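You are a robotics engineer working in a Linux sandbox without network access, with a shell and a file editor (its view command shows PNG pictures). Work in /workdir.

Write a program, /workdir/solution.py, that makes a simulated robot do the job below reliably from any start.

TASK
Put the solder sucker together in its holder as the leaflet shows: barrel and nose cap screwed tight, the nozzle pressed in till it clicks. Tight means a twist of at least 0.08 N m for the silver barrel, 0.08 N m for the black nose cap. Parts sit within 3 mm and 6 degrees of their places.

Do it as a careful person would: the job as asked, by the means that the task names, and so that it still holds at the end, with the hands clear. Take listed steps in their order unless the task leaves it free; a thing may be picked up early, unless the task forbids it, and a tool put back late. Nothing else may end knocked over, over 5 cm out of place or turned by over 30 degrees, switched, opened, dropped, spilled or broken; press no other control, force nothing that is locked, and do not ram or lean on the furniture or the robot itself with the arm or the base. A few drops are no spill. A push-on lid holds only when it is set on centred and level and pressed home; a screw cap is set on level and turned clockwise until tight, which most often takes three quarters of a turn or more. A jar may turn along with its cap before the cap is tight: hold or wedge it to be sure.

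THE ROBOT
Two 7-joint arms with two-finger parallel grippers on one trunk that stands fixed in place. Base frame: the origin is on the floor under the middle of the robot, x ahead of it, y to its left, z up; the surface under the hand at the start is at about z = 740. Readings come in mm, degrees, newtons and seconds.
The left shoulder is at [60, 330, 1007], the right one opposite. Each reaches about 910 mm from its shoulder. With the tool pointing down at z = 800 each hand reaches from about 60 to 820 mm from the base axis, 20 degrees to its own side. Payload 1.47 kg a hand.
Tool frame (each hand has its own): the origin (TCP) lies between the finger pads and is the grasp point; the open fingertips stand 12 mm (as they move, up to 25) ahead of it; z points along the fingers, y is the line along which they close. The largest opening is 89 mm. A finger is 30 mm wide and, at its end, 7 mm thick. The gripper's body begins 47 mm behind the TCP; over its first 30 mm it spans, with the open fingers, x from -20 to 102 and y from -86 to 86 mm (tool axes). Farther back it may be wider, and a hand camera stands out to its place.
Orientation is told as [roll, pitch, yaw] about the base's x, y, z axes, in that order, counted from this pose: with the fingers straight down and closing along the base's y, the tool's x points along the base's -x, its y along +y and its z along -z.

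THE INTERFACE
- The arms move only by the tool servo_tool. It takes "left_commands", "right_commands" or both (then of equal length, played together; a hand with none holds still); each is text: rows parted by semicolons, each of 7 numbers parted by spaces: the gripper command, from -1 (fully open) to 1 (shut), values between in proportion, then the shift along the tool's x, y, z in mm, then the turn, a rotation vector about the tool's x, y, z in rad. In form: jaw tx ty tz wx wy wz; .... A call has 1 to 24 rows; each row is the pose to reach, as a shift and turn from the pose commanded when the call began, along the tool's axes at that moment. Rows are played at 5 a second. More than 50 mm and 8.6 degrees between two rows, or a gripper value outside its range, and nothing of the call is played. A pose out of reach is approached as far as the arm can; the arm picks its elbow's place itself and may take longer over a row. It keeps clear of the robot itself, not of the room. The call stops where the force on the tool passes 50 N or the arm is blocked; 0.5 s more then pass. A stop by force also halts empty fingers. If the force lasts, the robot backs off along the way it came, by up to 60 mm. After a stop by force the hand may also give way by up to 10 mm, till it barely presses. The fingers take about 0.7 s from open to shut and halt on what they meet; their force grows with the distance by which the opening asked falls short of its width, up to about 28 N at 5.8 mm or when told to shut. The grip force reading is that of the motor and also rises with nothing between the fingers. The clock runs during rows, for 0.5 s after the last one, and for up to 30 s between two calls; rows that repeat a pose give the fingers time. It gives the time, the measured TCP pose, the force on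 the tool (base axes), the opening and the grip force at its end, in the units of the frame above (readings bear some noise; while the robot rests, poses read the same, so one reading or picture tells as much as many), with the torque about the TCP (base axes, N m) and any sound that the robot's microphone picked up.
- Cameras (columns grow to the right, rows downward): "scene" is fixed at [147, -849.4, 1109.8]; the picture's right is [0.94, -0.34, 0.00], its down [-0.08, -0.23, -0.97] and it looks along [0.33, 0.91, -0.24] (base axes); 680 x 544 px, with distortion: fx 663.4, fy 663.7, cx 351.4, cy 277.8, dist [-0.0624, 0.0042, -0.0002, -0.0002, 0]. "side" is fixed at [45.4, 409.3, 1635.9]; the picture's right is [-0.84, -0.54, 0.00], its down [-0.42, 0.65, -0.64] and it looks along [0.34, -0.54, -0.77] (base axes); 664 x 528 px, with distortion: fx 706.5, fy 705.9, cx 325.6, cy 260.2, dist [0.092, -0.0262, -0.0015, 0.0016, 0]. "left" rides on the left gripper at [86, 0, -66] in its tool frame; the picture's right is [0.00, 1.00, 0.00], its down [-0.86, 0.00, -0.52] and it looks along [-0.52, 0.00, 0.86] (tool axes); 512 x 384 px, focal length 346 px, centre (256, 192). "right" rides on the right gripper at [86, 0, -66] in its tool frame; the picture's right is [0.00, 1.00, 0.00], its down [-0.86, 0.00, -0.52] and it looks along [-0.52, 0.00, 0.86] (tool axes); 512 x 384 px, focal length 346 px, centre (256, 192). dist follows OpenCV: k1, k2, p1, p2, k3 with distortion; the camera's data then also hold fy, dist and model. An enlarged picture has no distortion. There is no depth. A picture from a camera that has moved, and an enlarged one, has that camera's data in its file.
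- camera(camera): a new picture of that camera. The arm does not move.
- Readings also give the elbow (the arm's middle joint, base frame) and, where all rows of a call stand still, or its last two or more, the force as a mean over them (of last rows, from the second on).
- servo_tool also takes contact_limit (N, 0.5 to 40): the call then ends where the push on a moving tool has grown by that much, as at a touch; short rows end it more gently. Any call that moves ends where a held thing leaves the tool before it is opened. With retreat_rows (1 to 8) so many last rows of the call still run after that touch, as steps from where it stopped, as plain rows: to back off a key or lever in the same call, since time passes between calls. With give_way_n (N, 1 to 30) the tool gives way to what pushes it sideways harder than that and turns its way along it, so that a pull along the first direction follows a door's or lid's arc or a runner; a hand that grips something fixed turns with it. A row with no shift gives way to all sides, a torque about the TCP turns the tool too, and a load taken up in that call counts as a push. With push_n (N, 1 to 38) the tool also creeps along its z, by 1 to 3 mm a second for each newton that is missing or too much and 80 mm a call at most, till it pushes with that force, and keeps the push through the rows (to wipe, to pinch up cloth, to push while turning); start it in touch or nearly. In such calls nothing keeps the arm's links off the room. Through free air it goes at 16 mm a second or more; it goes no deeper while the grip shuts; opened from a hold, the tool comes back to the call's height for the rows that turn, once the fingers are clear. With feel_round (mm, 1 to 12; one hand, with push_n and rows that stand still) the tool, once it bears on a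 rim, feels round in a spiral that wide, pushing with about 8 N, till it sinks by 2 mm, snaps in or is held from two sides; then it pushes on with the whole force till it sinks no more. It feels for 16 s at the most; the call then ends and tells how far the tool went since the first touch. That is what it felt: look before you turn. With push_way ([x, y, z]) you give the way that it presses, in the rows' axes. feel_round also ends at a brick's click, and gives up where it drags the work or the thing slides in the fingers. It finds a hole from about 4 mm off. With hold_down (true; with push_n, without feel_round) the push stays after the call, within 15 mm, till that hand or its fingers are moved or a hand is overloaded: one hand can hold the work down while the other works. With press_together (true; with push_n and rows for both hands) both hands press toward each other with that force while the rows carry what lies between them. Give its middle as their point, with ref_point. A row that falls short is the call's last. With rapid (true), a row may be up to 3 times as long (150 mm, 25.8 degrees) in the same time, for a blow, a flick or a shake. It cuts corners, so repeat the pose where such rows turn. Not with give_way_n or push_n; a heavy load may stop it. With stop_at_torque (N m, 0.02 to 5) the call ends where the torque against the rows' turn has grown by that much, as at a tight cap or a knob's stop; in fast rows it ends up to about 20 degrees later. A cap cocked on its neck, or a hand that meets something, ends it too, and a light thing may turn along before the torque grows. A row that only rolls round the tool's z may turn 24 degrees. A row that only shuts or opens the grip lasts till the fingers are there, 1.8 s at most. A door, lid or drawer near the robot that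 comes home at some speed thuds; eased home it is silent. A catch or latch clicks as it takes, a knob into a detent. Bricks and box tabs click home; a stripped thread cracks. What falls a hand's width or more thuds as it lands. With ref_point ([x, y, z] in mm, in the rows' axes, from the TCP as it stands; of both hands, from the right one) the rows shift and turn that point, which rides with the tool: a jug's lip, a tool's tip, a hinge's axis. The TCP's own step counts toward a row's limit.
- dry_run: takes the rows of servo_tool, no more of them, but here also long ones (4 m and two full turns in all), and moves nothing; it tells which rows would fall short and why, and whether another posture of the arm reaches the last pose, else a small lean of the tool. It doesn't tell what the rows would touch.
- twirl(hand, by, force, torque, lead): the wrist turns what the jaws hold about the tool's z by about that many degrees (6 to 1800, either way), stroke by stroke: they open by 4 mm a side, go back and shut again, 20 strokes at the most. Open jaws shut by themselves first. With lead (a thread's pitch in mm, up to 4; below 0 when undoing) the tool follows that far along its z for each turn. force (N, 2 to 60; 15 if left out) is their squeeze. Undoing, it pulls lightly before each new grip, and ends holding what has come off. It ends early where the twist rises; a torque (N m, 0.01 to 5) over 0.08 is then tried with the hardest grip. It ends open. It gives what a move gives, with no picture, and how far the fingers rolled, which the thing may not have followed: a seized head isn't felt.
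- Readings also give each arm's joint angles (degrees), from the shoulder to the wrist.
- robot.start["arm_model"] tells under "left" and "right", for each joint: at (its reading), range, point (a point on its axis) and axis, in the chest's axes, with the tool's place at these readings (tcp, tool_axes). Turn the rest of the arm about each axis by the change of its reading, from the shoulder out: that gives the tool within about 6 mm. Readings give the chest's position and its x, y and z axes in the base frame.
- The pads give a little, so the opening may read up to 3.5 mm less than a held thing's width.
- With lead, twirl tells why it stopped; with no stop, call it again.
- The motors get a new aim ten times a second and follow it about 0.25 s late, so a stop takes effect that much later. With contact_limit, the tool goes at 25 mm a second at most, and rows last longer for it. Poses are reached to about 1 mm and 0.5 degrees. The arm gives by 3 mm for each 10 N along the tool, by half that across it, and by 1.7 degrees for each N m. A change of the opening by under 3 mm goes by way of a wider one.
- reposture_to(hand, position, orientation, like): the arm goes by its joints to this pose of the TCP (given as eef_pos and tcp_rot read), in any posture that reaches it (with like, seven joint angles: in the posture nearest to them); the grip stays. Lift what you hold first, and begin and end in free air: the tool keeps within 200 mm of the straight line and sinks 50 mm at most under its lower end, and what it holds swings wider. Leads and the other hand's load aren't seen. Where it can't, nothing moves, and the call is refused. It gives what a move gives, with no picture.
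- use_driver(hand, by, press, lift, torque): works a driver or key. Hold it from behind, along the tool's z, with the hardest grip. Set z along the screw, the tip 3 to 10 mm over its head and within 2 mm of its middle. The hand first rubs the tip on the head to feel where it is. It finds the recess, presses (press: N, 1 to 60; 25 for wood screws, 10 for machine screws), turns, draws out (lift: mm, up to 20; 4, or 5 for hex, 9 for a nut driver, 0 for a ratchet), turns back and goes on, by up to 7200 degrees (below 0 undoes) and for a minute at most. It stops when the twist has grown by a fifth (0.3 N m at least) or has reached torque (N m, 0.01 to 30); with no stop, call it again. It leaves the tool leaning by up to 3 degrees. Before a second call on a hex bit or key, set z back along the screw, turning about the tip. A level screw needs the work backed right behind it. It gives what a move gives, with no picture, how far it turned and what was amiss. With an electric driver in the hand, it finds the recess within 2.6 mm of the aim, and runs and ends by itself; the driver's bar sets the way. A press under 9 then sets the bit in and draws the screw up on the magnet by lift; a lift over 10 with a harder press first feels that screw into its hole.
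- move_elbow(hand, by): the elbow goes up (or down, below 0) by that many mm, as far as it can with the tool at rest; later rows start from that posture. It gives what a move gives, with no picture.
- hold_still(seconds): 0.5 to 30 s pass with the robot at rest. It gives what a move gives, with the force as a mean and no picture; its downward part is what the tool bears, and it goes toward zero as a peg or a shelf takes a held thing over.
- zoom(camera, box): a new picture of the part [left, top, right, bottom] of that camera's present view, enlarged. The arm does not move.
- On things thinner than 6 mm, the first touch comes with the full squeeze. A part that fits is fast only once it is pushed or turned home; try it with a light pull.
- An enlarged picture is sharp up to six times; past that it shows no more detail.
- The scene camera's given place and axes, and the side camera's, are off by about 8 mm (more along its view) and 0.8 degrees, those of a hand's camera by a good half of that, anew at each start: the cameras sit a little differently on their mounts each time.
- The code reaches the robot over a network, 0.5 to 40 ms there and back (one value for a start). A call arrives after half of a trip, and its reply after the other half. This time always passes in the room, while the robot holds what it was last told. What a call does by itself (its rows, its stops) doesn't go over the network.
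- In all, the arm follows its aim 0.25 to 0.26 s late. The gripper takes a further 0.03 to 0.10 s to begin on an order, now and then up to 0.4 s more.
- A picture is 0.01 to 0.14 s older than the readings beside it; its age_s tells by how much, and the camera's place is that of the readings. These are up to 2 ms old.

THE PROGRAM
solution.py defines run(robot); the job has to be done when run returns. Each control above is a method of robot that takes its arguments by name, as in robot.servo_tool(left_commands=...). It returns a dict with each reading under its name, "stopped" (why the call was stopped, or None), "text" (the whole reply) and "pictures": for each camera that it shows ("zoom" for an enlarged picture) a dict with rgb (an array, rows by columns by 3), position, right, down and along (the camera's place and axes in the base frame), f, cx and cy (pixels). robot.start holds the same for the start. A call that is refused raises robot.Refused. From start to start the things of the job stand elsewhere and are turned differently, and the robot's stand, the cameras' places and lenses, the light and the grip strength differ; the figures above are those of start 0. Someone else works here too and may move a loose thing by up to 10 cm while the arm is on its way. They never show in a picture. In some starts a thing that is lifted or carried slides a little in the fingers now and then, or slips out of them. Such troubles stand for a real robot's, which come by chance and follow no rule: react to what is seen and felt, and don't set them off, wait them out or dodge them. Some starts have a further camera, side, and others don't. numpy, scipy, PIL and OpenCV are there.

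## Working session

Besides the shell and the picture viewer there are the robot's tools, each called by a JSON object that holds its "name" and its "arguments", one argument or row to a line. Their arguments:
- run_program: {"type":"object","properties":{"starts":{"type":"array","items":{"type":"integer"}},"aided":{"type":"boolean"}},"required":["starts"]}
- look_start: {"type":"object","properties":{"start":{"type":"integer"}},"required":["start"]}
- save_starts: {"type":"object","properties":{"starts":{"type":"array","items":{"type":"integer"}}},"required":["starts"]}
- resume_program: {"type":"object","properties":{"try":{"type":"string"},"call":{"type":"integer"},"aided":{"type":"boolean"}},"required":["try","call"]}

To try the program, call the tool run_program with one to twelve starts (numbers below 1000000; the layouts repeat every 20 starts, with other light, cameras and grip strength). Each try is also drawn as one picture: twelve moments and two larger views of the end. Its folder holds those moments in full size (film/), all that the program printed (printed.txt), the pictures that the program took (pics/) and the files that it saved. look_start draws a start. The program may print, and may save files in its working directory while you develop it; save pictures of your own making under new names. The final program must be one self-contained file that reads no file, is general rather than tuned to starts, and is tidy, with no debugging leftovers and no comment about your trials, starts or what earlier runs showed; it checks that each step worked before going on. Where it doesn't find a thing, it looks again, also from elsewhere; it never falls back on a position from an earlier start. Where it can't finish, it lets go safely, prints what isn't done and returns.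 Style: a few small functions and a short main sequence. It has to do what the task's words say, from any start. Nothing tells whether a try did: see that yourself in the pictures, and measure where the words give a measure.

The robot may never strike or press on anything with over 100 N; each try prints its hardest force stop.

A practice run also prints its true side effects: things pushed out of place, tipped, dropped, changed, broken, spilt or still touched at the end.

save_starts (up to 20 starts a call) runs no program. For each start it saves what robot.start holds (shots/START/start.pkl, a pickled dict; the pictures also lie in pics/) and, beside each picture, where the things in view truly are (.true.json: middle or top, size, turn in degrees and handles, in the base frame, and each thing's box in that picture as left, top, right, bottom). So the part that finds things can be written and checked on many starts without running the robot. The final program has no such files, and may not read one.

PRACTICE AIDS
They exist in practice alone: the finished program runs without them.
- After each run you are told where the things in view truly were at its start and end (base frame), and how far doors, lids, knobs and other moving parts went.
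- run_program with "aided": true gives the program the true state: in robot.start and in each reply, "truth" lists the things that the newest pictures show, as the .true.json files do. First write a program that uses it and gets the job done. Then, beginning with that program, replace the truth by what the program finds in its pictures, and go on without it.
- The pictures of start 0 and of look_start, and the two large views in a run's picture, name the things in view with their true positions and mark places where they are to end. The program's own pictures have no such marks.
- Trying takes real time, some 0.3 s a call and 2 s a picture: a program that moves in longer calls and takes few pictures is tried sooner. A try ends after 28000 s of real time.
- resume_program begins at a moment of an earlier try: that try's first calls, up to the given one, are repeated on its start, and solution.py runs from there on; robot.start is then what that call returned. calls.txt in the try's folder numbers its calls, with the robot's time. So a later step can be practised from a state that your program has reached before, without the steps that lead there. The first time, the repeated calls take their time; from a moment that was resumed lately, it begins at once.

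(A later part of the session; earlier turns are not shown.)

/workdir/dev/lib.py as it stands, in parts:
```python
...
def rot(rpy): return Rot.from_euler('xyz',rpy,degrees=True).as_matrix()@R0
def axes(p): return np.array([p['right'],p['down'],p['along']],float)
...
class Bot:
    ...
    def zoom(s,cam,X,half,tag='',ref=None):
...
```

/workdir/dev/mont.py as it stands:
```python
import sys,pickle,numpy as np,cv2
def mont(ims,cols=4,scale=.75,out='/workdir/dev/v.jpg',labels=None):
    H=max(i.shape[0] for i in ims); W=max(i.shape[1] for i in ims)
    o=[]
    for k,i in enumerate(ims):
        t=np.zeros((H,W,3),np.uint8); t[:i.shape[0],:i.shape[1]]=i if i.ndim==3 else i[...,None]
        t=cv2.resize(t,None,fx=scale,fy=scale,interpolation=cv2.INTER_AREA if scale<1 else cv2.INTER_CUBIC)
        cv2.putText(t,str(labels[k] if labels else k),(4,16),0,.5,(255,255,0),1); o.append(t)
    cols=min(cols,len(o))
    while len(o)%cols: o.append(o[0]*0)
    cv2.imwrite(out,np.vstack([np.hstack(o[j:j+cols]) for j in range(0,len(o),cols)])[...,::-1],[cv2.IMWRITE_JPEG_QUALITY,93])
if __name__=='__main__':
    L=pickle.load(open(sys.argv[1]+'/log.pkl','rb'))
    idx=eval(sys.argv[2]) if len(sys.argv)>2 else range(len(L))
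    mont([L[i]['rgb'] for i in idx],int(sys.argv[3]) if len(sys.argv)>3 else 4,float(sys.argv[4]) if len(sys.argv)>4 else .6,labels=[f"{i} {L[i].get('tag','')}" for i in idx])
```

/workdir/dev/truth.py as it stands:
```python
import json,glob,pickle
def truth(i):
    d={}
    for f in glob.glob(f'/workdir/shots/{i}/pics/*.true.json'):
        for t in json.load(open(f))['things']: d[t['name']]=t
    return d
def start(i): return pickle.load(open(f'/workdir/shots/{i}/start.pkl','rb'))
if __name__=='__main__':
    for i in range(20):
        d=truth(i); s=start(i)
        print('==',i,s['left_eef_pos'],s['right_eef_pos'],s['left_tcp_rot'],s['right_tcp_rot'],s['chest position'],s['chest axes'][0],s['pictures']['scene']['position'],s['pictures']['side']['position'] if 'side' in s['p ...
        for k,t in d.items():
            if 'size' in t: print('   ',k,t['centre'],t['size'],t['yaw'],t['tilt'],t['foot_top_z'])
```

View /workdir/dev/v.jpg

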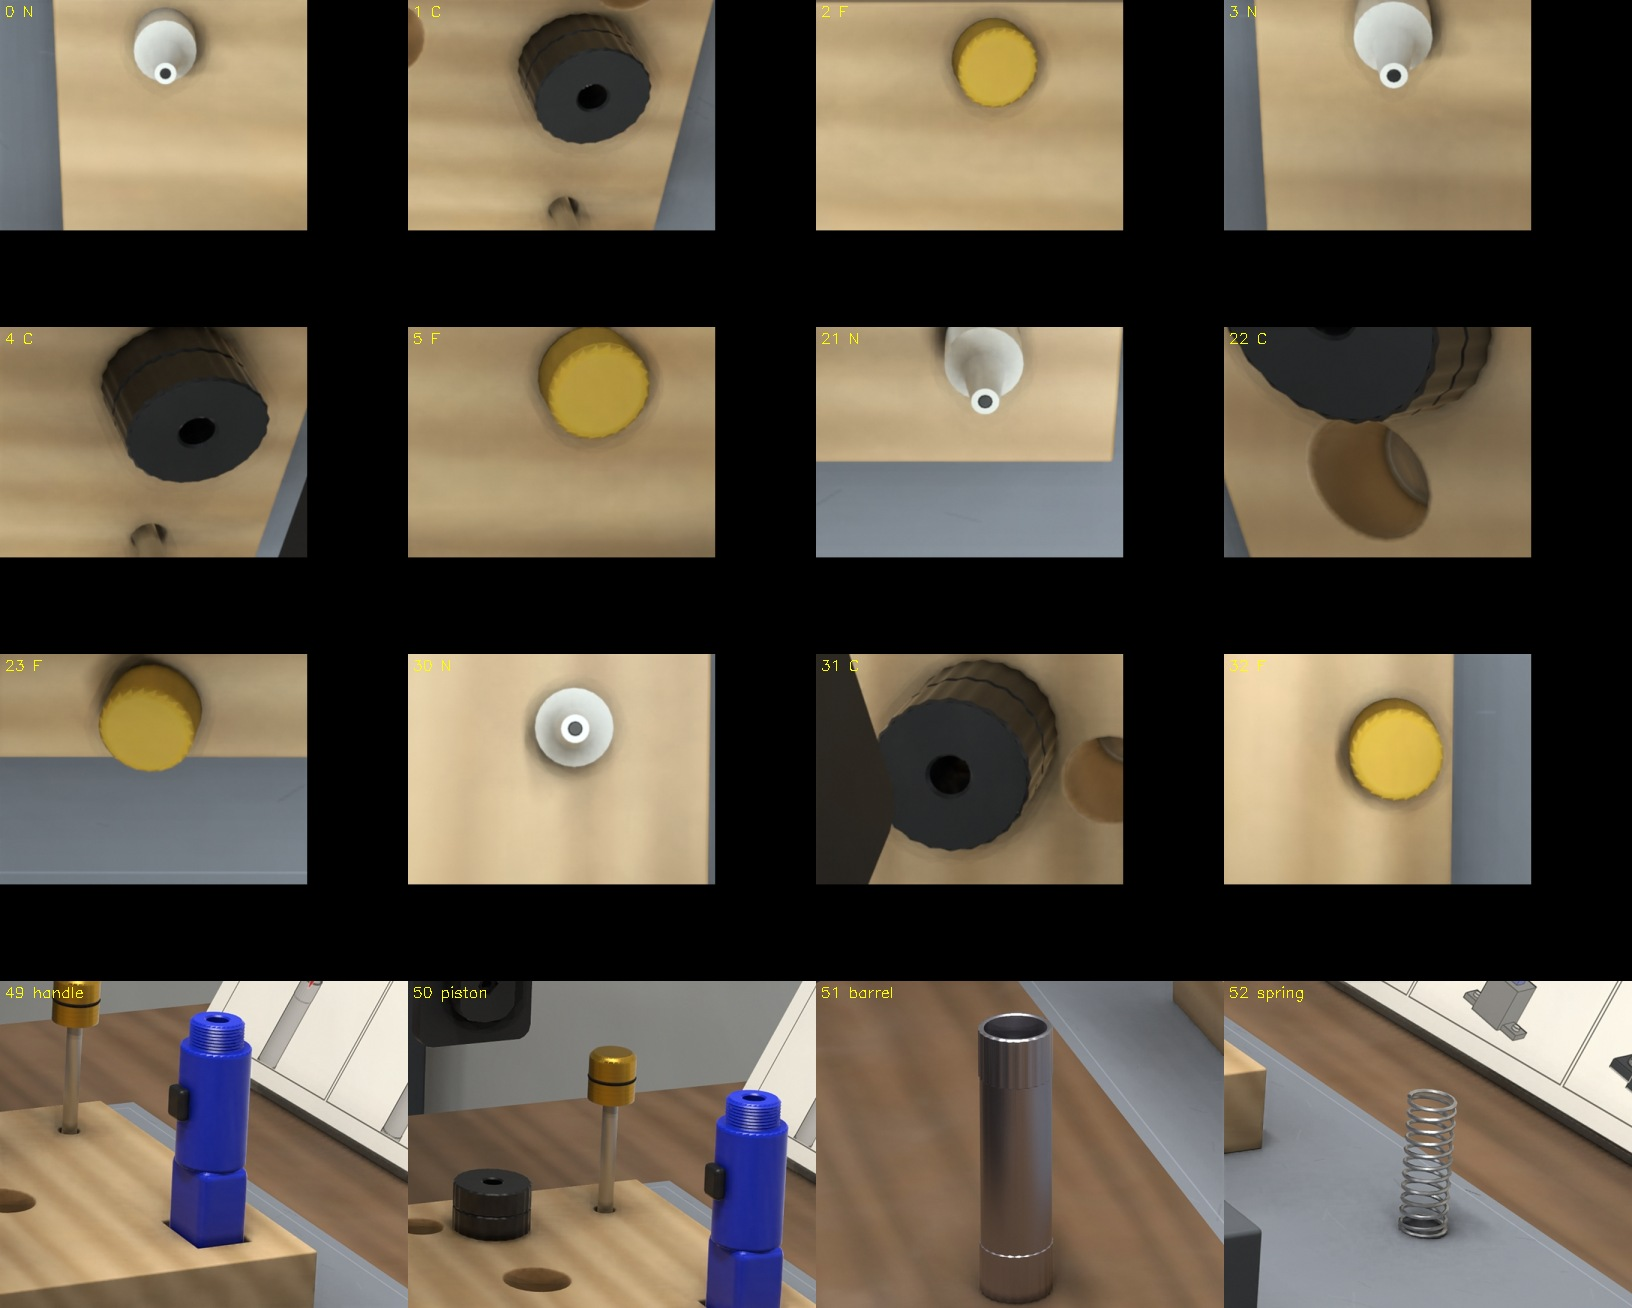

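```bash
cd /workdir; cat > dev/ba2.py <<'E'
import sys; sys.path.insert(0,'/workdir/dev')
from lib import *; from mont import mont
from scipy.optimize import least_squares
L=[q for q in pickle.load(open(sys.argv[1]+'/log.pkl','rb')) if q['tag']=='N']
obs=[];LL=[]
for q in L:
    g=cv2.GaussianBlur(q['rgb'][...,2].astype(np.float32),(0,0),1)
    d=cv2.GaussianBlur(g,(0,0),14)-cv2.GaussianBlur(g,(0,0),7)
    v,u=np.unravel_index(d[20:-20,20:-20].argmax(),d[20:-20,20:-20].shape); u+=20;v+=20
    w=g[v-18:v+19,u-18:u+19]; th=(w[18,18]+np.percentile(w,90))/2
    n,lab=cv2.connectedComponents((w<th).astype(np.uint8)); yy,xx=np.nonzero(lab==lab[18,18])
    obs.append([xx.mean()+u-18+.5,yy.mean()+v-18+.5]); LL.append(q)
a=np.radians(31.12); Cn=np.array([[0,1,0],[-np.cos(a),0,-np.sin(a)],[-np.sin(a),0,np.cos(a)]])
for q in L:
    t,R=q[q['cam']+'_pose']; print(R.T@(q['position']-t),q['position']-t-R@[86,0,-66],np.degrees(Rot.from_matrix(Cn.T@axes(q)@R).as_rotvec()))
for mode in 'ABC':
  for usef in (0,1):
    def res(x):
        out=[]
        for q,o in zip(L,obs):
            if mode=='A': p,A=q['position'],axes(q)
            elif mode=='C': 
                t,R=q[q['cam']+'_pose']; A=axes(q); p=t+A.T@Cn@[86,0,-66]
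            else:
                t,R=q[q['cam']+'_pose']; p=t+R@[86,0,-66]; A=Cn@R.T
            p=p+x[3:6]@Cn.T@A; A=Rot.from_rotvec(x[6:9]).as_matrix()@A
            c=(x[:3]-p)@A.T
            out.append((c[:2]/c[2:]*q['f']*(1+x[9]*usef)+[q['cx'],q['cy']]-o+np.array([q['cx'],q['cy']])*0)*c[2:]/q['f'])
        return np.array(out)
    s=least_squares(lambda x:np.r_[res(x).ravel(),x[9]*1e-3,x[6:9]*10],[442,72,788,0,0,0,0,0,0,0],x_scale='jac')
    print(mode,usef,s.x,np.degrees(s.x[6:9]),'rms',np.sqrt((res(s.x)**2).mean()))
    if not usef: print(res(s.x).T)
E
python3 dev/ba2.py runs/004_start4
```

```text
[ 86.5  -0.7 -66.3] [-0.5 -0.7  0.3] [-0.006  0.024  0.026]
[ 86.4  -0.3 -66.1] [-0.4 -0.3  0.1] [ 0.007 -0.01   0.03 ]
[ 86.3  -0.6 -66.2] [-0.3 -0.6  0.2] [-0.017  0.019  0.07 ]
[ 86.2  -0.5 -66.1] [-0.2 -0.5  0.1] [0.003 0.019 0.02 ]
[ 86.948  -0.759 -66.151] [-0.133 -1.207  0.15 ] [-0.046  0.015  0.034]
[ 87.001   0.348 -66.1  ] [-0.35 -1.    0.1 ] [-0.017  0.031  0.049]
[ 86.551   0.325 -66.202] [ 0.158 -0.62   0.2  ] [ 0.018 -0.026  0.041]
[ 86.415   0.547 -65.947] [ 0.417 -0.545 -0.049] [-0.022  0.073  0.022]
[ 86.608   0.48  -66.547] [ 0.319 -0.483  0.752] [-0.013  0.001  0.009]
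[ 86.948  -0.084 -66.246] [ 0.085 -0.947  0.251] [ 0.048 -0.003  0.004]
[ 86.97   -0.085 -65.765] [ 0.085 -0.98   0.19 ] [ 0.054  0.009 -0.003]
[ 86.6    -0.614 -65.981] [-0.554 -0.61   0.24 ] [-0.035  0.024  0.068]
[ 86.523  -0.674 -66.118] [-0.519 -0.677 -0.12 ] [ 0.003 -0.074  0.054]
[ 86.553  -0.583 -66.1  ] [-0.553 -0.515  0.291] [-0.013 -0.003  0.018]
[ 86.028  -0.504 -66.15 ] [-0.376 -0.336  0.15 ] [-0.023  0.074  0.035]
[ 86.616  -0.484 -66.25 ] [-0.615 -0.485  0.25 ] [-0.044  0.031 -0.012]
A 0 [441.944  71.461 787.83  -12.371  -1.695  10.23   -0.001   0.002  -0.002   0.   ] [-0.083  0.111 -0.14 ] rms 0.12576434005358803
[[-0.052 -0.251 -0.083  0.085  0.229 -0.158 -0.078  0.052  0.013  0.048  0.157 -0.111  0.187  0.131 -0.112 -0.059]
 [-0.133  0.093 -0.073 -0.094  0.119 -0.071 -0.262  0.101 -0.082  0.168  0.053  0.063  0.204  0.02  -0.102 -0.005]]
A 1 [441.943  71.461 787.829 -12.285  -1.697  10.024  -0.002   0.002  -0.002   0.001] [-0.094  0.11  -0.14 ] rms 0.12575455926718565
B 0 [442.047  72.046 787.623 -11.503  -2.178  10.15    0.001  -0.001   0.003   0.   ] [ 0.051 -0.068  0.146] rms 0.11115773703839482
[[-0.108  0.112  0.05  -0.002 -0.241  0.135 -0.093  0.014 -0.09   0.086  0.146 -0.113  0.109  0.19  -0.118 -0.076]
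 [-0.109  0.094 -0.002  0.043  0.089 -0.036 -0.19   0.11  -0.14   0.09   0.039  0.046 -0.187  0.009  0.141  0.002]]
B 1 [442.054  72.049 787.627 -13.86   -2.132  15.756   0.006  -0.001   0.003  -0.033] [ 0.339 -0.054  0.145] rms 0.10756789697208502
C 0 [442.025  72.016 787.663 -11.506  -1.806  10.108   0.001   0.001   0.002   0.   ] [0.036 0.054 0.11 ] rms 0.0886903200582542
[[-0.065  0.063  0.046  0.02  -0.185  0.175 -0.107  0.052 -0.055  0.034  0.065 -0.092  0.069  0.162 -0.131 -0.052]
 [-0.138  0.13  -0.03   0.034  0.065 -0.075 -0.109  0.053 -0.097  0.122  0.016  0.007 -0.039  0.028  0.062 -0.029]]
C 1 [442.03   72.018 787.665 -13.255  -1.783  14.273   0.004   0.001   0.002  -0.024] [0.249 0.064 0.109] rms 0.08624801221126188
```

```bash
cd /workdir
cat > dev/ik.py <<'E'
import sys; sys.path.insert(0,'/workdir/dev')
from lib import *; from truth import *
from scipy.optimize import least_squares
M=start(0)['arm_model']
def fk(h,q):
    m=M[h]; R=np.eye(3); t=np.zeros(3); pts=[]
    for a,p,at,v in zip(m['axis'],m['point'],m['at'],q):
        pts.append(R@p+t+[0,0,1007])
        r=Rot.from_rotvec(np.array(a)*np.radians(v-at)).as_matrix()
        t=t+R@(p-r@p); R=R@r
    return R@m['tcp']+t+[0,0,1007],R@np.array(m['tool_axes']).T,np.array(pts)
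def ik(h,p,R,q0=None):
    m=M[h]; lo,hi=np.array(m['range']).T; q0=np.array(m['at'] if q0 is None else q0)
    def res(q):
        P,Q,_=fk(h,q)
        return np.r_[P-p,np.degrees(Rot.from_matrix(Q@R.T).as_rotvec())*3,(q-q0)*.004,np.maximum(0,25-np.minimum(q-lo,hi-q))*.02]
    s=least_squares(res,q0,bounds=(lo+1,hi-1))
    return s.x,np.abs(s.fun[:6]).max(),np.minimum(s.x-lo,hi-s.x).min()
if __name__=='__main__':
  for H in ([435,0,850],[540,-130,850],[430,-190,850],[540,-30,900]):
    for bear,pit in ((60,-40),(75,-40),(90,-40),(75,-20)):
        R=Rot.from_euler('z',-bear,degrees=True).as_matrix()@rot([0,pit,0])
        d=np.array([np.cos(np.radians(bear)),-np.sin(np.radians(bear)),0])
        p=np.array(H)-250*d+[0,0,86]-R@[86,0,-66]
        q,e,m=ik('left',p,R); print(H,bear,pit,p.round(),q.round(),round(e,1),round(m),fk('left',q)[2][3].round())
E
python3 dev/ik.py
```

```text
[435, 0, 850] 60 -40 [364. 123. 941.] [  89.  -87.  -70.  163.  -81.   54. -164.] 0.0 11 [ 104.  623. 1038.]
[435, 0, 850] 75 -40 [398. 137. 941.] [ 106. -115.  -67.  152.  -85.   86. -174.] 19.0 1 [182. 580. 902.]
[435, 0, 850] 90 -40 [435. 142. 941.] [ 119. -115.  -60.  141.  -83.   96. -174.] 56.4 1 [234. 549. 907.]
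[435, 0, 850] 75 -20 [397. 142. 903.] [ 120. -115.  -63.  144.  -86.  107. -174.] 4.7 1 [239. 545. 905.]
[540, -130, 850] 60 -40 [469.  -7. 941.] [ 125.  -54.  -87.  134.  -79.   30. -153.] 0.0 22 [ 238.  492. 1182.]
[540, -130, 850] 75 -40 [503.   7. 941.] [ 131.  -95.  -76.  126.  -90.   64. -174.] 10.3 1 [291. 518. 995.]
[540, -130, 850] 90 -40 [540.  12. 941.] [ 132.  -89.  -79.  123.  -90.   59. -174.] 59.5 1 [ 295.  512. 1022.]
[540, -130, 850] 75 -20 [502.  12. 903.] [ 144.  -96.  -71.  116.  -90.   90. -174.] 6.1 1 [326. 462. 991.]
[430, -190, 850] 60 -40 [359. -67. 941.] [ 111.  -15.  -67.  146.  -49.    2. -151.] 0.0 24 [ 126.  366. 1295.]
[430, -190, 850] 75 -40 [393. -53. 941.] [ 131.  -67.  -83.  137.  -82.   40. -161.] 0.0 14 [ 276.  497. 1126.]
[430, -190, 850] 90 -40 [430. -48. 941.] [ 138.  -97.  -75.  130.  -90.   67. -174.] 23.4 1 [313. 486. 986.]
[430, -190, 850] 75 -20 [392. -48. 903.] [ 144.  -70.  -81.  127.  -75.   66. -162.] 0.0 13 [ 310.  450. 1114.]
[540, -30, 900] 60 -40 [469.  93. 991.] [ 110.  -83.  -70.  140.  -79.   58. -166.] 0.0 9 [ 203.  585. 1062.]
[540, -30, 900] 75 -40 [503. 107. 991.] [ 128. -113.  -57.  130.  -90.   92. -174.] 26.8 1 [269. 524. 921.]
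[540, -30, 900] 90 -40 [540. 112. 991.] [ 137. -114.  -51.  121.  -90.  100. -174.] 71.3 1 [294. 491. 919.]
[540, -30, 900] 75 -20 [502. 112. 953.] [ 139. -108.  -55.  121.  -90.  110. -174.] 20.0 1 [306. 487. 948.]
```

```bash
cd /workdir; cat > dev/ik2.py <<'E'
from ik import *
a=np.radians(31.12); Cn=np.array([[0,1,0],[-np.cos(a),0,-np.sin(a)],[-np.sin(a),0,np.cos(a)]])
def obs(H,bear,el,psi,D=250):
    R=Rot.from_euler('z',-bear,degrees=True).as_matrix()@rot([0,-(58.88-el),0])
    al=R@Cn[2]; R=Rot.from_rotvec(al*np.radians(psi)).as_matrix()@R
    return np.array(H)-D*al-R@[86,0,-66],R
if __name__=='__main__':
  for H in ([435,0,800],[540,-130,800],[430,-190,900],[540,-30,900]):
    for bear,psi in ((70,-30),(70,-60),(70,-90),(90,-60),(90,-90),(70,60)):
        p,R=obs(H,bear,20,psi)
        q,e,m=ik('left',p,R); P=fk('left',q)[2]; print(H,bear,psi,p.round(),R[:,2].round(2),q.round(),round(e,1),round(m),P[3].round(),P[5].round())
    p,R=obs(H,90,20,0)
    q,e,m=ik('left',p,R,[77,-28,-52,125,-23,73,120]); print('  long way',q.round(),round(e,1),round(m))
E
cd dev; python3 ik2.py
```

```text
[435, 0, 800] 70 -30 [410. 127. 883.] [-0.02 -0.7  -0.71] [  97.  -96.  -87.  146.  -68.   58. -172.] 0.0 3 [148. 613. 979.] [ 373.  346. 1015.]
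[435, 0, 800] 70 -60 [422. 137. 870.] [-0.18 -0.83 -0.54] [  97.  -98.  -94.  138.  -51.   57. -166.] 0.0 9 [146. 612. 963.] [404. 374. 970.]
[435, 0, 800] 70 -90 [424. 145. 851.] [-0.21 -0.93 -0.29] [  94.  -98. -104.  136.  -34.   52. -161.] 0.0 14 [132. 614. 955.] [404. 395. 912.]
[435, 0, 800] 90 -60 [469. 133. 870.] [-0.45 -0.72 -0.54] [ 119. -114.  -79.  111.  -54.   89. -174.] 0.0 1 [238. 543. 899.] [528. 360. 978.]
[435, 0, 800] 90 -90 [475. 140. 851.] [-0.52 -0.8  -0.29] [ 117. -101.  -95.  105.  -29.   79. -167.] 0.0 8 [238. 560. 945.] [539. 380. 921.]
[435, 0, 800] 70 60 [357. 114. 870.] [ 0.67 -0.52 -0.54] [  87.  -53.  -79.  170. -155.   31. -150.] 0.0 11 [  98.  560. 1192.] [ 246.  294. 1018.]
  long way [ 98. -47. -86. 146. -18.  30. 116.] 0.0 35
[540, -130, 800] 70 -30 [515.  -3. 883.] [-0.02 -0.7  -0.71] [ 132.  -93.  -88.  118.  -72.   53. -166.] 0.0 9 [294. 513. 994.] [ 485.  219. 1012.]
[540, -130, 800] 70 -60 [527.   7. 870.] [-0.18 -0.83 -0.54] [ 131.  -96.  -92.  112.  -52.   49. -162.] 0.0 13 [289. 517. 974.] [513. 246. 966.]
[540, -130, 800] 70 -90 [529.  15. 851.] [-0.21 -0.93 -0.29] [ 128.  -98.  -99.  112.  -30.   42. -159.] 0.0 16 [278. 526. 958.] [509. 266. 910.]
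[540, -130, 800] 90 -60 [574.   3. 870.] [-0.45 -0.72 -0.54] [ 156. -115.  -61.   76.  -67.   93. -174.] 1.6 1 [332. 399. 906.] [630. 230. 981.]
[540, -130, 800] 90 -90 [580.  10. 851.] [-0.52 -0.8  -0.29] [ 152. -102.  -87.   70.  -29.   81. -168.] 0.0 7 [337. 420. 948.] [643. 250. 922.]
[540, -130, 800] 70 60 [462. -16. 870.] [ 0.67 -0.52 -0.54] [  31.    8.   10.  135. -172.   20.  -82.] 0.0 3 [ 134.  275. 1290.] [ 336.   95. 1065.]
  long way [ 52.  22. -31. 112.  66.  51.  70.] 0.0 69
[430, -190, 900] 70 -30 [405. -63. 983.] [-0.02 -0.7  -0.71] [ 132.  -67.  -81.  131.  -56.   38. -153.] 0.0 22 [ 276.  494. 1129.] [ 392.  163. 1108.]
[430, -190, 900] 70 -60 [417. -53. 970.] [-0.18 -0.83 -0.54] [ 130.  -74.  -88.  131.  -38.   31. -151.] 0.0 24 [ 279.  513. 1092.] [ 412.  190. 1057.]
[430, -190, 900] 70 -90 [419. -45. 951.] [-0.21 -0.93 -0.29] [ 127.  -81.  -94.  135.  -20.   22. -150.] 0.0 25 [ 275.  532. 1048.] [ 403.  208. 1000.]
[430, -190, 900] 90 -60 [464. -57. 970.] [-0.45 -0.72 -0.54] [ 146.  -96.  -77.  102.  -46.   70. -163.] 0.0 12 [332. 451. 990.] [ 532.  173. 1068.]
[430, -190, 900] 90 -90 [470. -50. 951.] [-0.52 -0.8  -0.29] [ 142.  -94.  -87.  103.  -25.   61. -155.] 0.0 20 [322. 470. 990.] [ 538.  193. 1006.]
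[430, -190, 900] 70 60 [352. -76. 970.] [ 0.67 -0.52 -0.54] [ 108.  -19.  -51.  144. -115.   27. -139.] 0.0 36 [ 119.  378. 1295.] [ 244.   95. 1130.]
  long way [ 86.  -2. -47. 125.  47.  40.  96.] 0.0 56
[540, -30, 900] 70 -30 [515.  97. 983.] [-0.02 -0.7  -0.71] [ 121.  -95.  -71.  119.  -62.   71. -170.] 0.0 5 [252. 557. 997.] [ 481.  317. 1114.]
[540, -30, 900] 70 -60 [527. 107. 970.] [-0.18 -0.83 -0.54] [ 119.  -95.  -79.  114.  -45.   66. -161.] 0.0 14 [246. 562. 992.] [ 513.  346. 1065.]
[540, -30, 900] 70 -90 [529. 115. 951.] [-0.21 -0.93 -0.29] [ 114.  -93.  -89.  115.  -25.   56. -154.] 0.0 21 [228. 575. 993.] [ 511.  367. 1005.]
[540, -30, 900] 90 -60 [574. 103. 970.] [-0.45 -0.72 -0.54] [ 145. -102.  -63.   78.  -51.   99. -174.] 0.0 1 [325. 459. 967.] [ 633.  330. 1078.]
[540, -30, 900] 90 -90 [580. 110. 951.] [-0.52 -0.8  -0.29] [ 141.  -97.  -80.   74.  -27.   92. -162.] 0.0 13 [318. 475. 980.] [ 645.  352. 1014.]
[540, -30, 900] 70 60 [462.  84. 970.] [ 0.67 -0.52 -0.54] [  92.  -35.  -70.  145. -135.   11. -153.] 0.0 22 [ 113.  482. 1257.] [ 350.  265. 1115.]
  long way [ 58.   8. -48. 114.  51.  63.  76.] 0.0 67
```

```bash
cd /workdir; cat > dev/core.py <<'E'
import cv2
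import numpy as np
from scipy.optimize import least_squares
from scipy.spatial.transform import Rotation
import pickle
np.set_printoptions(precision=2,suppress=True,linewidth=200)
UP = np.array([0., 0., 1.])
DOWN_POSE = np.diag([-1., 1., -1.])
CAM_AT = np.array([86., 0., -66.])
_s, _c = np.sin(np.radians(31.12)), np.cos(np.radians(31.12))
CAM_AXES = np.array([[0, 1, 0], [-_c, 0, -_s], [-_s, 0, _c]])
LOG=[]
def spin(vec):
    return Rotation.from_rotvec(vec).as_matrix()
def attitude(yaw, pitch=0., roll=0.):
    return Rotation.from_euler('xyz', [roll, pitch, yaw], degrees=True).as_matrix() @ DOWN_POSE
class View:
    def __init__(self, pic, tcp, mount):
        self.rgb, self.f, self.centre = pic['rgb'], pic['f'], np.array([pic['cx'], pic['cy']]) - .5
        self.tcp, self.tool = tcp, np.array([pic['right'], pic['down'], pic['along']]).T @ CAM_AXES
        self.set_mount(mount)
    def set_mount(self, mount):
        self.pos = self.tcp + self.tool @ (CAM_AT + mount[:3])
        self.axes = spin(mount[3:]) @ CAM_AXES @ self.tool.T
    def project(self, points):
        c = (points - self.pos) @ self.axes.T
        return c[..., :2] / c[..., 2:] * self.f + self.centre
    def on_plane(self, pixels, z):
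        xy = (np.asarray(pixels, float) - self.centre) / self.f
        ray = xy @ self.axes[:2] + self.axes[2]
        return self.pos + ray * (z - self.pos[2]) / ray[..., 2:]
class Hand:
    def __init__(self, robot, name, state):
        self.robot, self.name, self.state = robot, name, state
        self.side = 1 if name == 'left' else -1
        self.mount = np.zeros(6); self.jaw = -1.
    def read(self, key): return np.array(self.state[f'{self.name}_{key}'], float)
    @property
    def pos(self): return self.read('eef_pos')
    @property
    def rot(self): return attitude(*self.read('tcp_rot')[::-1])
    def split(self, rot):
        x, y, z, w = Rotation.from_matrix(rot @ DOWN_POSE).as_quat()
        yaw = self.side * ((self.side * 2 * np.arctan2(z, w) + .9) % (2 * np.pi) - .9)
        return yaw, Rotation.from_matrix(spin(-yaw * UP) @ rot @ DOWN_POSE).as_rotvec()
    def play(self, poses, **options):
        p, r = self.pos, self.rot
        rows = [[self.jaw, *(r.T @ (q - p)), *Rotation.from_matrix(r.T @ s).as_rotvec()] for q, s in poses]
        text = '; '.join(' '.join(f'{v:.5f}' for v in row) for row in rows)
        self.state.update(self.robot.servo_tool(**{self.name + '_commands': text}, **options))
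        if self.state['stopped']: print('STOP',self.state['stopped'])
        return self.state['stopped']
    def move(self, pos=None, rot=None, step=40., hold=1, **options):
        pos, rot = self.pos if pos is None else np.array(pos, float), self.rot if rot is None else rot
        while True:
            p, (ya, ta), (yb, tb) = self.pos, self.split(self.rot), self.split(rot)
            n = int(max(np.linalg.norm(pos - p) / step, np.hypot(yb - ya, np.linalg.norm(tb - ta)) / .13)) + 1
            path = [(p + (pos - p) * t, spin((ya + (yb - ya) * t) * UP) @ spin(ta + (tb - ta) * t) @ DOWN_POSE)
                    for t in np.minimum(np.arange(1, n + 1 + hold) / n, 1)]
            stop = self.play(path[:24], **options)
            if stop or n <= 24: return stop
    def settle(self, pos, rot, tol=.25):
        for _ in range(4):
            self.move(pos, rot)
            if np.linalg.norm(self.pos-pos)<tol: break
    def grip(self, gap):
        self.jaw = float(np.clip(1 - 2 * gap / 89, -1, 1))
        self.play([(self.pos, self.rot)] * 3)
    def look(self, at=None, half=0., tag=''):
        if at is None:
            pic = self.robot.camera(camera=self.name)['pictures'][self.name]
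        else:
            c = spin(self.mount[3:]) @ CAM_AXES @ (self.rot.T @ (at - self.pos) - CAM_AT - self.mount[:3])
            size = np.clip(half * 346 / c[2], 33, 192) * np.array([4 / 3, 1])
            mid = np.clip(c[:2] / c[2] * 346 + [256, 192], size, [512, 384] - size)
            pic = self.robot.zoom(camera=self.name, box=[int(v) for v in (*(mid - size), *(mid + size))])['pictures']['zoom']
        v=View(pic, self.pos, self.mount)
        LOG.append(dict(rgb=v.rgb,tag=tag,view=v,hand=self.name,gap=float(self.read('finger_gap')),
           poses={h:(np.array(self.state[h+'_eef_pos']),attitude(*self.state[h+'_tcp_rot'][::-1]),self.state[h+'_finger_gap']) for h in('left','right')}))
        return v
    def aim(self, at, yaw, dip, dist):
        rot = attitude(yaw, dip - 58.88)
        return at - rot @ (dist * CAM_AXES[2] + CAM_AT), rot
def dot(view):
    g=cv2.GaussianBlur(view.rgb[...,2].astype(np.float32),(0,0),1)
    d=cv2.GaussianBlur(g,(0,0),14)-cv2.GaussianBlur(g,(0,0),7)
    v,u=np.unravel_index(d[20:-20,20:-20].argmax(),d[20:-20,20:-20].shape); u+=20;v+=20
    w=g[v-18:v+19,u-18:u+19]; th=(w[18,18]+np.percentile(w,90))/2
    n,lab=cv2.connectedComponents((w<th).astype(np.uint8)); yy,xx=np.nonzero(lab==lab[18,18])
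    return np.array([xx.mean()+u-18,yy.mean()+v-18])
def calibrate(h,N):
    views=[];obs=[]
    for ro,pi,ya,off in [(0,0,0,(0,0,130)),(0,0,0,(-10,55,90)),(0,0,0,(10,-55,90)),(0,0,60,(0,0,170)),(0,20,120,(0,0,100)),(0,-15,120,(-20,0,100)),(0,0,180,(0,0,90))]:
        R=attitude(ya*h.side,pi,ro); h.move(N-R@off,R,hold=2)
        v=h.look(N,16,'N'); views.append(v); obs.append(dot(v))
    def res(x):
        out=[]
        for v,o in zip(views,obs):
            v.set_mount(x[3:]); out.append((v.project(x[:3])-o)*np.linalg.norm(x[:3]-v.pos)/v.f)
        return np.r_[np.ravel(out),x[3:6]*.01,x[6:]*10]
    s=least_squares(res,np.r_[N,np.zeros(6)],x_scale='jac',loss='soft_l1',f_scale=.2)
    print(h.name,s.x[:6],np.degrees(s.x[6:]),'res',s.fun[:-6]); h.mount=s.x[3:]
    return s.x[:3]
def save(): pickle.dump(LOG,open('log.pkl','wb'))
E
cat > solution.py <<'E'
import sys; sys.path.insert(0,'/workdir/dev')
from core import *
def run(robot):
    st=dict(robot.start); L,R=Hand(robot,'left',st),Hand(robot,'right',st)
    T={t['name'].split()[-1]:np.array(t['centre']) for t in robot.start['truth']}
    N=T['nozzle']+[0,0,14]
    L.move([380,330,1100]); calibrate(R,N); R.move([380,-330,1100],attitude(-180)); calibrate(L,N)
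    P=np.array([450,60,1000.])
    L.settle(P,attitude(0))
    for d in ([.2,0,0],[.2,0,0],[.5,0,0],[-.2,0,0],[-.2,0,0],[-.5,0,0],[0,.3,0],[0,-.3,0],[0,0,-5],[0,0,-10],[0,0,-20],[0,0,-30],[0,0,65]):
        p=L.pos; r=L.rot; L.move(p+d); print(d,L.pos-p-d,np.degrees(Rotation.from_matrix(L.rot@r.T).as_rotvec()))
    R.move(*R.aim(P+[0,0,40],-270,15,330)); print(R.read('joint angles'))
    for yaw in (0,90):
        L.settle(P,attitude(yaw))
        for gap in (89,40,20,0):
            L.grip(gap); print(gap,L.read('finger_gap'),L.read('grasp_force')); R.look(tag=f'g{gap}'); R.look(P+[0,0,10],50,tag=f'g{gap}')
    R.move(*R.aim(P+[0,0,-30],-270,10,250))
    for n,top,d,depth,half in (('handle',833,21,24,52),('piston',821,15,10,45),('barrel',815,19,14,45),('spring',780,14,10,28),('filter',776,15,5,12),('cap',782,25,8,12),('nozzle',788,12,16,20)):
        X=T[n].copy(); X[2]=top
        L.grip(d+16); L.move(X+[0,0,130],attitude(0)); L.look(T[n],half,n+'0')
        G=X+[0,0,24-depth]
        L.move(G+[0,0,30]); L.settle(G,attitude(0)); L.grip(d-8); print(n,L.pos,L.read('finger_gap'),L.read('grasp_force'),L.read('contact_force'))
        G=L.pos; GR=L.rot
        L.move(G+[0,0,40],step=10); L.move([G[0],G[1],1000]); L.settle(P,attitude(0)); print(L.read('finger_gap'))
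        C=L.pos+T[n]-G
        L.look(C,half,n+'L'); R.look(C,half,n)
        if half>40:
            R.look(C+[0,0,25],22,n);R.look(C-[0,0,25],22,n)
        L.settle(P,attitude(90)); R.look(C,half,n)
        if half>40:
            R.look(C+[0,0,25],22,n);R.look(C-[0,0,25],22,n)
        Rt=attitude(90,-50); L.move(C+Rt@DOWN_POSE@(P-C),Rt); R.look(C,half,n+'t')
        Rt=attitude(90,50); L.move(C+Rt@DOWN_POSE@(P-C),Rt); R.look(C,half,n+'t')
        L.move(P,attitude(0)); L.move([G[0],G[1],1000]); L.settle(G+[0,0,30],GR); L.move(G,GR,step=5,contact_limit=5); L.grip(d+16); L.move([G[0],G[1],950])
    save()
E
```

```text
(no output)
```

{"name": "run_program", "arguments": {
  "starts": [4],
  "aided": true
}}

```text
start 4: the program ran to its end; ended at 371 s after 332 calls; force stops 0; side effects: none; picture: runs/005_start4/film.png
truly, at the start (base frame, mm): blue sucker handle middle [554.0, 74.0, 789.0], turned -90.0 degrees; brass piston middle [556.0, 164.0, 783.0], turned -90.0 degrees; steel spring middle [594.0, -12.0, 760.0], turned 144.0 degrees; yellow filter middle [430.0, 119.0, 771.0], turned 56.0 degrees; silver barrel middle [313.0, 8.0, 777.0], turned -176.0 degrees; black nose cap middle [513.0, 161.0, 774.0], turned -77.0 degrees; white nozzle middle [442.0, 72.0, 774.0], turned -90.0 degrees; sucker parts block middle [500.0, 120.0, 753.0], turned -90.0 degrees; yellow taped transformer middle [375.0, -340.0, 754.0], turned -84.0 degrees; silver heat sink middle [495.0, -340.0, 750.0], turned -95.0 degrees; leaflet middle [771.0, 83.0, 873.0], turned -89.0 degrees
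truly, at the end (base frame, mm): blue sucker handle middle [553.0, 73.0, 789.0], turned -90.0 degrees; brass piston middle [555.0, 164.0, 783.0], turned -90.0 degrees; steel spring middle [594.0, -12.0, 760.0], turned 143.0 degrees; yellow filter middle [428.0, 119.0, 771.0], turned 56.0 degrees; silver barrel middle [314.0, 8.0, 777.0], turned -176.0 degrees; black nose cap middle [512.0, 162.0, 774.0], turned -77.0 degrees; white nozzle middle [441.0, 71.0, 774.0], turned -90.0 degrees; sucker parts block middle [500.0, 119.0, 753.0], turned -90.0 degrees; leaflet middle [771.0, 83.0, 873.0], turned -89.0 degrees; silver heat sink middle [495.0, -340.0, 750.0], turned -95.0 degrees
truly, parts that move: brown flat box left front ear turns from 90 (shut) to 0 (open) degrees: -0 at the start, -0 to -0 on the way, -0 at the end; brown flat box left side turns from 90 (shut) to 0 (open) degrees: 0 at the start, 0 to 0 on the way, 0 at the end; brown flat box left back ear turns from 90 (shut) to 0 (open) degrees: 0 at the start, 0 to 0 on the way, 0 at the end; brown flat box inner wall turns from 90 (shut) to 0 (open) degrees: 0 at the start, 0 to 0 on the way, 0 at the end; brown flat box back wall turns from 90 (shut) to 0 (open) degrees: -0 at the start, -0 to -0 on the way, -0 at the end; brown flat box left lid wing turns from 90 (shut) to 0 (open) degrees: 0 at the start, 0 to 0 on the way, 0 at the end
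right [448.78  74.97 750.6    3.1    1.45  42.15] [2.67 0.44 0.19] res [  0.17  -1.6    0.03   0.07   0.03   0.    -0.21   0.08   1.5    0.11  -0.04   0.25  -6.1  -11.57]
left [442.02  71.96 787.81 -12.15  -1.94  10.21] [-0.12  0.02 -0.13] res [-0.02 -0.08  0.01  0.02 -0.    0.06  0.01  0.04  0.17 -0.02 -0.12 -0.03 -0.02  0.  ]
[0.2, 0, 0] [-0.2  0.   0.1] [0. 0. 0.]
[0.2, 0, 0] [ 0.7 -0.2  0.7] [0. 0. 0.]
[0.5, 0, 0] [-0.4 -0.1  0.2] [0. 0. 0.]
[-0.2, 0, 0] [ 0.2  0.  -0.1] [0. 0. 0.]
[-0.2, 0, 0] [-0.7  0.3  0. ] [0. 0. 0.]
[-0.5, 0, 0] [ 0.5  0.  -0.1] [0. 0. 0.]
[0, 0.3, 0] [ 0.  -0.3  0. ] [0. 0. 0.]
[0, -0.3, 0] [0.  0.3 0. ] [0. 0. 0.]
[0, 0, -5] [ 0.   0.  -0.4] [0. 0. 0.]
[0, 0, -10] [-0.3 -1.  -0.4] [0. 0. 0.]
[0, 0, -20] [-0.7 -0.1 -0.1] [0. 0. 0.]
[0, 0, -30] [ 0.3 -0.5 -1.1] [0. 0. 0.]
[0, 0, 65] [0.4 1.1 1.5] [-0.  -0.1  0. ]
[ 53.6 -24.6 -39.8 118.6  28.4  70.3  97.4]
89 89.0 0.1
40 40.3 0.0
20 20.5 0.1
0 0.0 20.5
89 88.6 0.0
40 39.9 0.1
20 19.7 0.1
0 0.0 22.4
handle [554.9  72.8 832.5] 21.0 25.9 [ 0.  -0.1  0.2]
20.6
piston [555.5 163.3 835.3] 15.2 22.0 [ 0.1 -0.1 -0.7]
15.2
barrel [312.9   8.1 825.5] 18.9 19.1 [0.3 0.4 0.4]
18.9
spring [594.4 -11.7 795.4] 13.7 16.2 [-0.6 -1.  -0.5]
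13.7
filter [430.1 119.5 794.6] 14.9 26.3 [-0.2 -0.5  0. ]
14.9
cap [513.1 160.9 797.7] 24.3 26.8 [0.  1.6 0.1]
24.3
nozzle [442.1  71.9 797. ] 12.0 20.4 [ 0.1 -0.4  1. ]
12.0
STOP stopped in row 7 (left hand): the force on the tool changed by as much as was asked; the commanded pose now lies on the row's line, as far along as the tool got
```

```bash
cd /workdir; sed -i "s#^import sys,pickle#import sys; sys.path[:0]=['/workdir/dev','/workdir']\nimport pickle#" dev/mont.py; python3 -c "
import sys; sys.path.insert(0,'dev')
import pickle
L=pickle.load(open('runs/005_start4/log.pkl','rb')); print([(i,l['tag']) for i,l in enumerate(L)])"; python3 dev/mont.py runs/005_start4 "[0,1,2,3,4,5,6,14,15,16,18,20,22,23,26,28]" 4 .7
```

```text
[(0, 'N'), (1, 'N'), (2, 'N'), (3, 'N'), (4, 'N'), (5, 'N'), (6, 'N'), (7, 'N'), (8, 'N'), (9, 'N'), (10, 'N'), (11, 'N'), (12, 'N'), (13, 'N'), (14, 'g89'), (15, 'g89'), (16, 'g40'), (17, 'g40'), (18, 'g20'), (19, 'g20'), (20, 'g0'), (21, 'g0'), (22, 'g89'), (23, 'g89'), (24, 'g40'), (25, 'g40'), (26, 'g20'), (27, 'g20'), (28, 'g0'), (29, 'g0'), (30, 'handle0'), (31, 'handleL'), (32, 'handle'), (33, 'handle'), (34, 'handle'), (35, 'handle'), (36, 'handle'), (37, 'handle'), (38, 'handlet'), (39, 'handlet'), (40, 'piston0'), (41, 'pistonL'), (42, 'piston'), (43, 'piston'), (44, 'piston'), (45, 'piston'), (46, 'piston'), (47, 'piston'), (48, 'pistont'), (49, 'pistont'), (50, 'barrel0'), (51, 'barrelL'), (52, 'barrel'), (53, 'barrel'), (54, 'barrel'), (55, 'barrel'), (56, 'barrel'), (57, 'barrel'), (58, 'barrelt'), (59, 'barrelt'), (60, 'spring0'), (61, 'springL'), (62, 'spring'), (63, 'spring'), (64, 'springt'), (65, 'springt'), (66, 'filter0'), (67, 'filterL'), (68, 'filter'), (69, 'filter'), (70, 'filtert'), (71, 'filtert'), (72, 'cap0'), (73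, 'capL'), (74, 'cap'), (75, 'cap'), (76, 'capt'), (77, 'capt'), (78, 'nozzle0'), (79, 'nozzleL'), (80, 'nozzle'), (81, 'nozzle'), (82, 'nozzlet'), (83, 'nozzlet')]
```

View /workdir/dev/v.jpg

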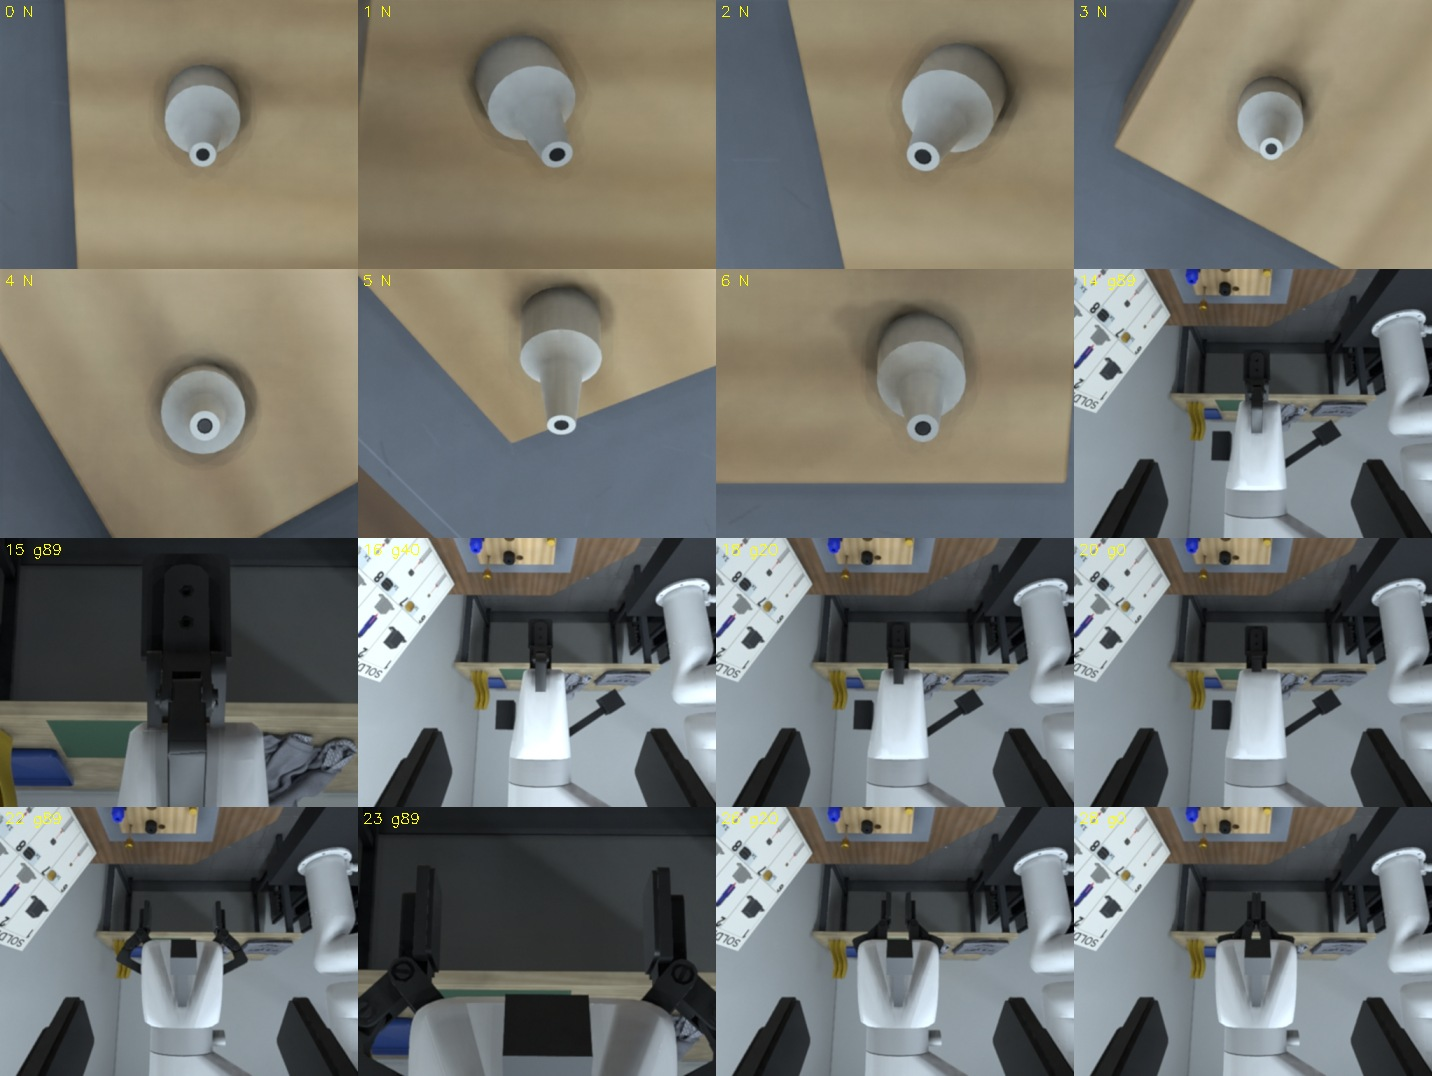

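```bash
cd /workdir; python3 - <<'E'
import re
s=open('dev/core.py').read()
a=s.index('def dot(view):'); b=s.index('def calibrate')
s=s[:a]+'''def dot(view, near):
    """The pixel of the dark bore in the nozzle's white tip, and its contrast."""
    grey = cv2.GaussianBlur(view.rgb.min(2).astype(np.float32), (0, 0), 1.2)
    ring = view.project(near + 1.5 * np.array([[np.cos(a), np.sin(a), 0] for a in np.arange(12) * np.pi / 6])) - view.project(near)
    rim = np.min([np.roll(grey, np.rint(-d[::-1]).astype(int), (0, 1)) for d in ring], 0)
    score = (rim - grey)[30:-30, 30:-30]
    v, u = np.array(np.unravel_index(score.argmax(), score.shape)) + 30
    dark = grey[v - 30:v + 31, u - 30:u + 31] < (grey[v, u] + rim[v, u]) / 2
    labels = cv2.connectedComponents(dark.astype(np.uint8))[1]
    return np.argwhere(labels == labels[30, 30]).mean(0)[::-1] + [u - 30, v - 30]
'''+s[b:]
s=s.replace('dot(v)','dot(v,N)')
open('dev/core.py','w').write(s)
E
cat > dev/prof.py <<'E'
from core import *; from mont import mont
L=pickle.load(open('/workdir/runs/005_start4/log.pkl','rb'))
N=np.array([442,72,788.]); mounts={}
for h,ls in (('right',L[:7]),('left',L[7:14])):
    views=[l['view'] for l in ls]; obs=[dot(v,N) for v in views]
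    def res(x):
        out=[]
        for v,o in zip(views,obs):
            v.set_mount(x[3:]); out.append((v.project(x[:3])-o)*np.linalg.norm(x[:3]-v.pos)/v.f)
        return np.r_[np.ravel(out),x[3:6]*.01,x[6:]*10]
    s=least_squares(res,np.r_[N,np.zeros(6)],x_scale='jac',loss='soft_l1',f_scale=.2); mounts[h]=s.x[3:]
    print(h,s.x[:6],np.degrees(s.x[6:]),'res',s.fun[:-6])
for l in L: l['view'].set_mount(mounts[l['hand']])
def rect(l,xs,zs,px=8,gain=1.,grid=10):
    v=l['view']; p,R,g=l['poses']['left']; z=R[:,2]; d=p-v.pos; e=np.cross(d,z); e/=np.linalg.norm(e)
    X,Z=np.meshgrid(np.arange(xs[0],xs[1],1/px),np.arange(zs[0],zs[1],1/px))
    uv=v.project(p+X[...,None]*e+Z[...,None]*z).astype(np.float32)
    im=cv2.remap(v.rgb,uv[...,0],uv[...,1],cv2.INTER_CUBIC); im=(255*(im/255.)**(1/gain)).astype(np.uint8)
    for x in range(int(np.ceil(xs[0]/grid))*grid,xs[1],grid):
        u=int(round((x-xs[0])*px)); im[::6,u]=(255,0,0); cv2.putText(im,str(x),(u-8,im.shape[0]-4),0,.4,(0,255,0),1)
    for x in range(int(np.ceil(zs[0]/grid))*grid,zs[1],grid):
        u=int(round((x-zs[0])*px)); im[u,::6]=(255,0,0); cv2.putText(im,str(x),(0,u+4),0,.4,(0,255,0),1)
    return im
if __name__=='__main__':
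    a=np.hstack([rect(L[i],(-120,120),(-200,40),2,2,20) for i in (14,22,26)])
    b=np.hstack([rect(L[i],(-60,60),(-50,35),4,2.2) for i in (23,25,29)])
    cv2.imwrite('/workdir/dev/v.jpg',np.vstack([a,b])[...,::-1])
    a=np.hstack([rect(L[i],(-18,18),(-10,100),8,1.6) for i in (32,35,45,55,63)])
    cv2.imwrite('/workdir/dev/v2.jpg',a[...,::-1])
E
cd dev; python3 prof.py
```

```text
right [441.95  71.91 788.18   3.25  -2.39   0.41] [ 0.17  0.18 -0.04] res [-0.11 -0.02  0.04  0.01  0.04 -0.01  0.02  0.02  0.01 -0.01  0.01 -0.01 -0.02  0.03]
left [442.02  71.96 787.82 -12.15  -1.93  10.18] [-0.12  0.02 -0.13] res [-0.02 -0.08  0.01  0.02 -0.    0.06  0.01  0.04  0.17 -0.02 -0.12 -0.03 -0.03  0.  ]
```

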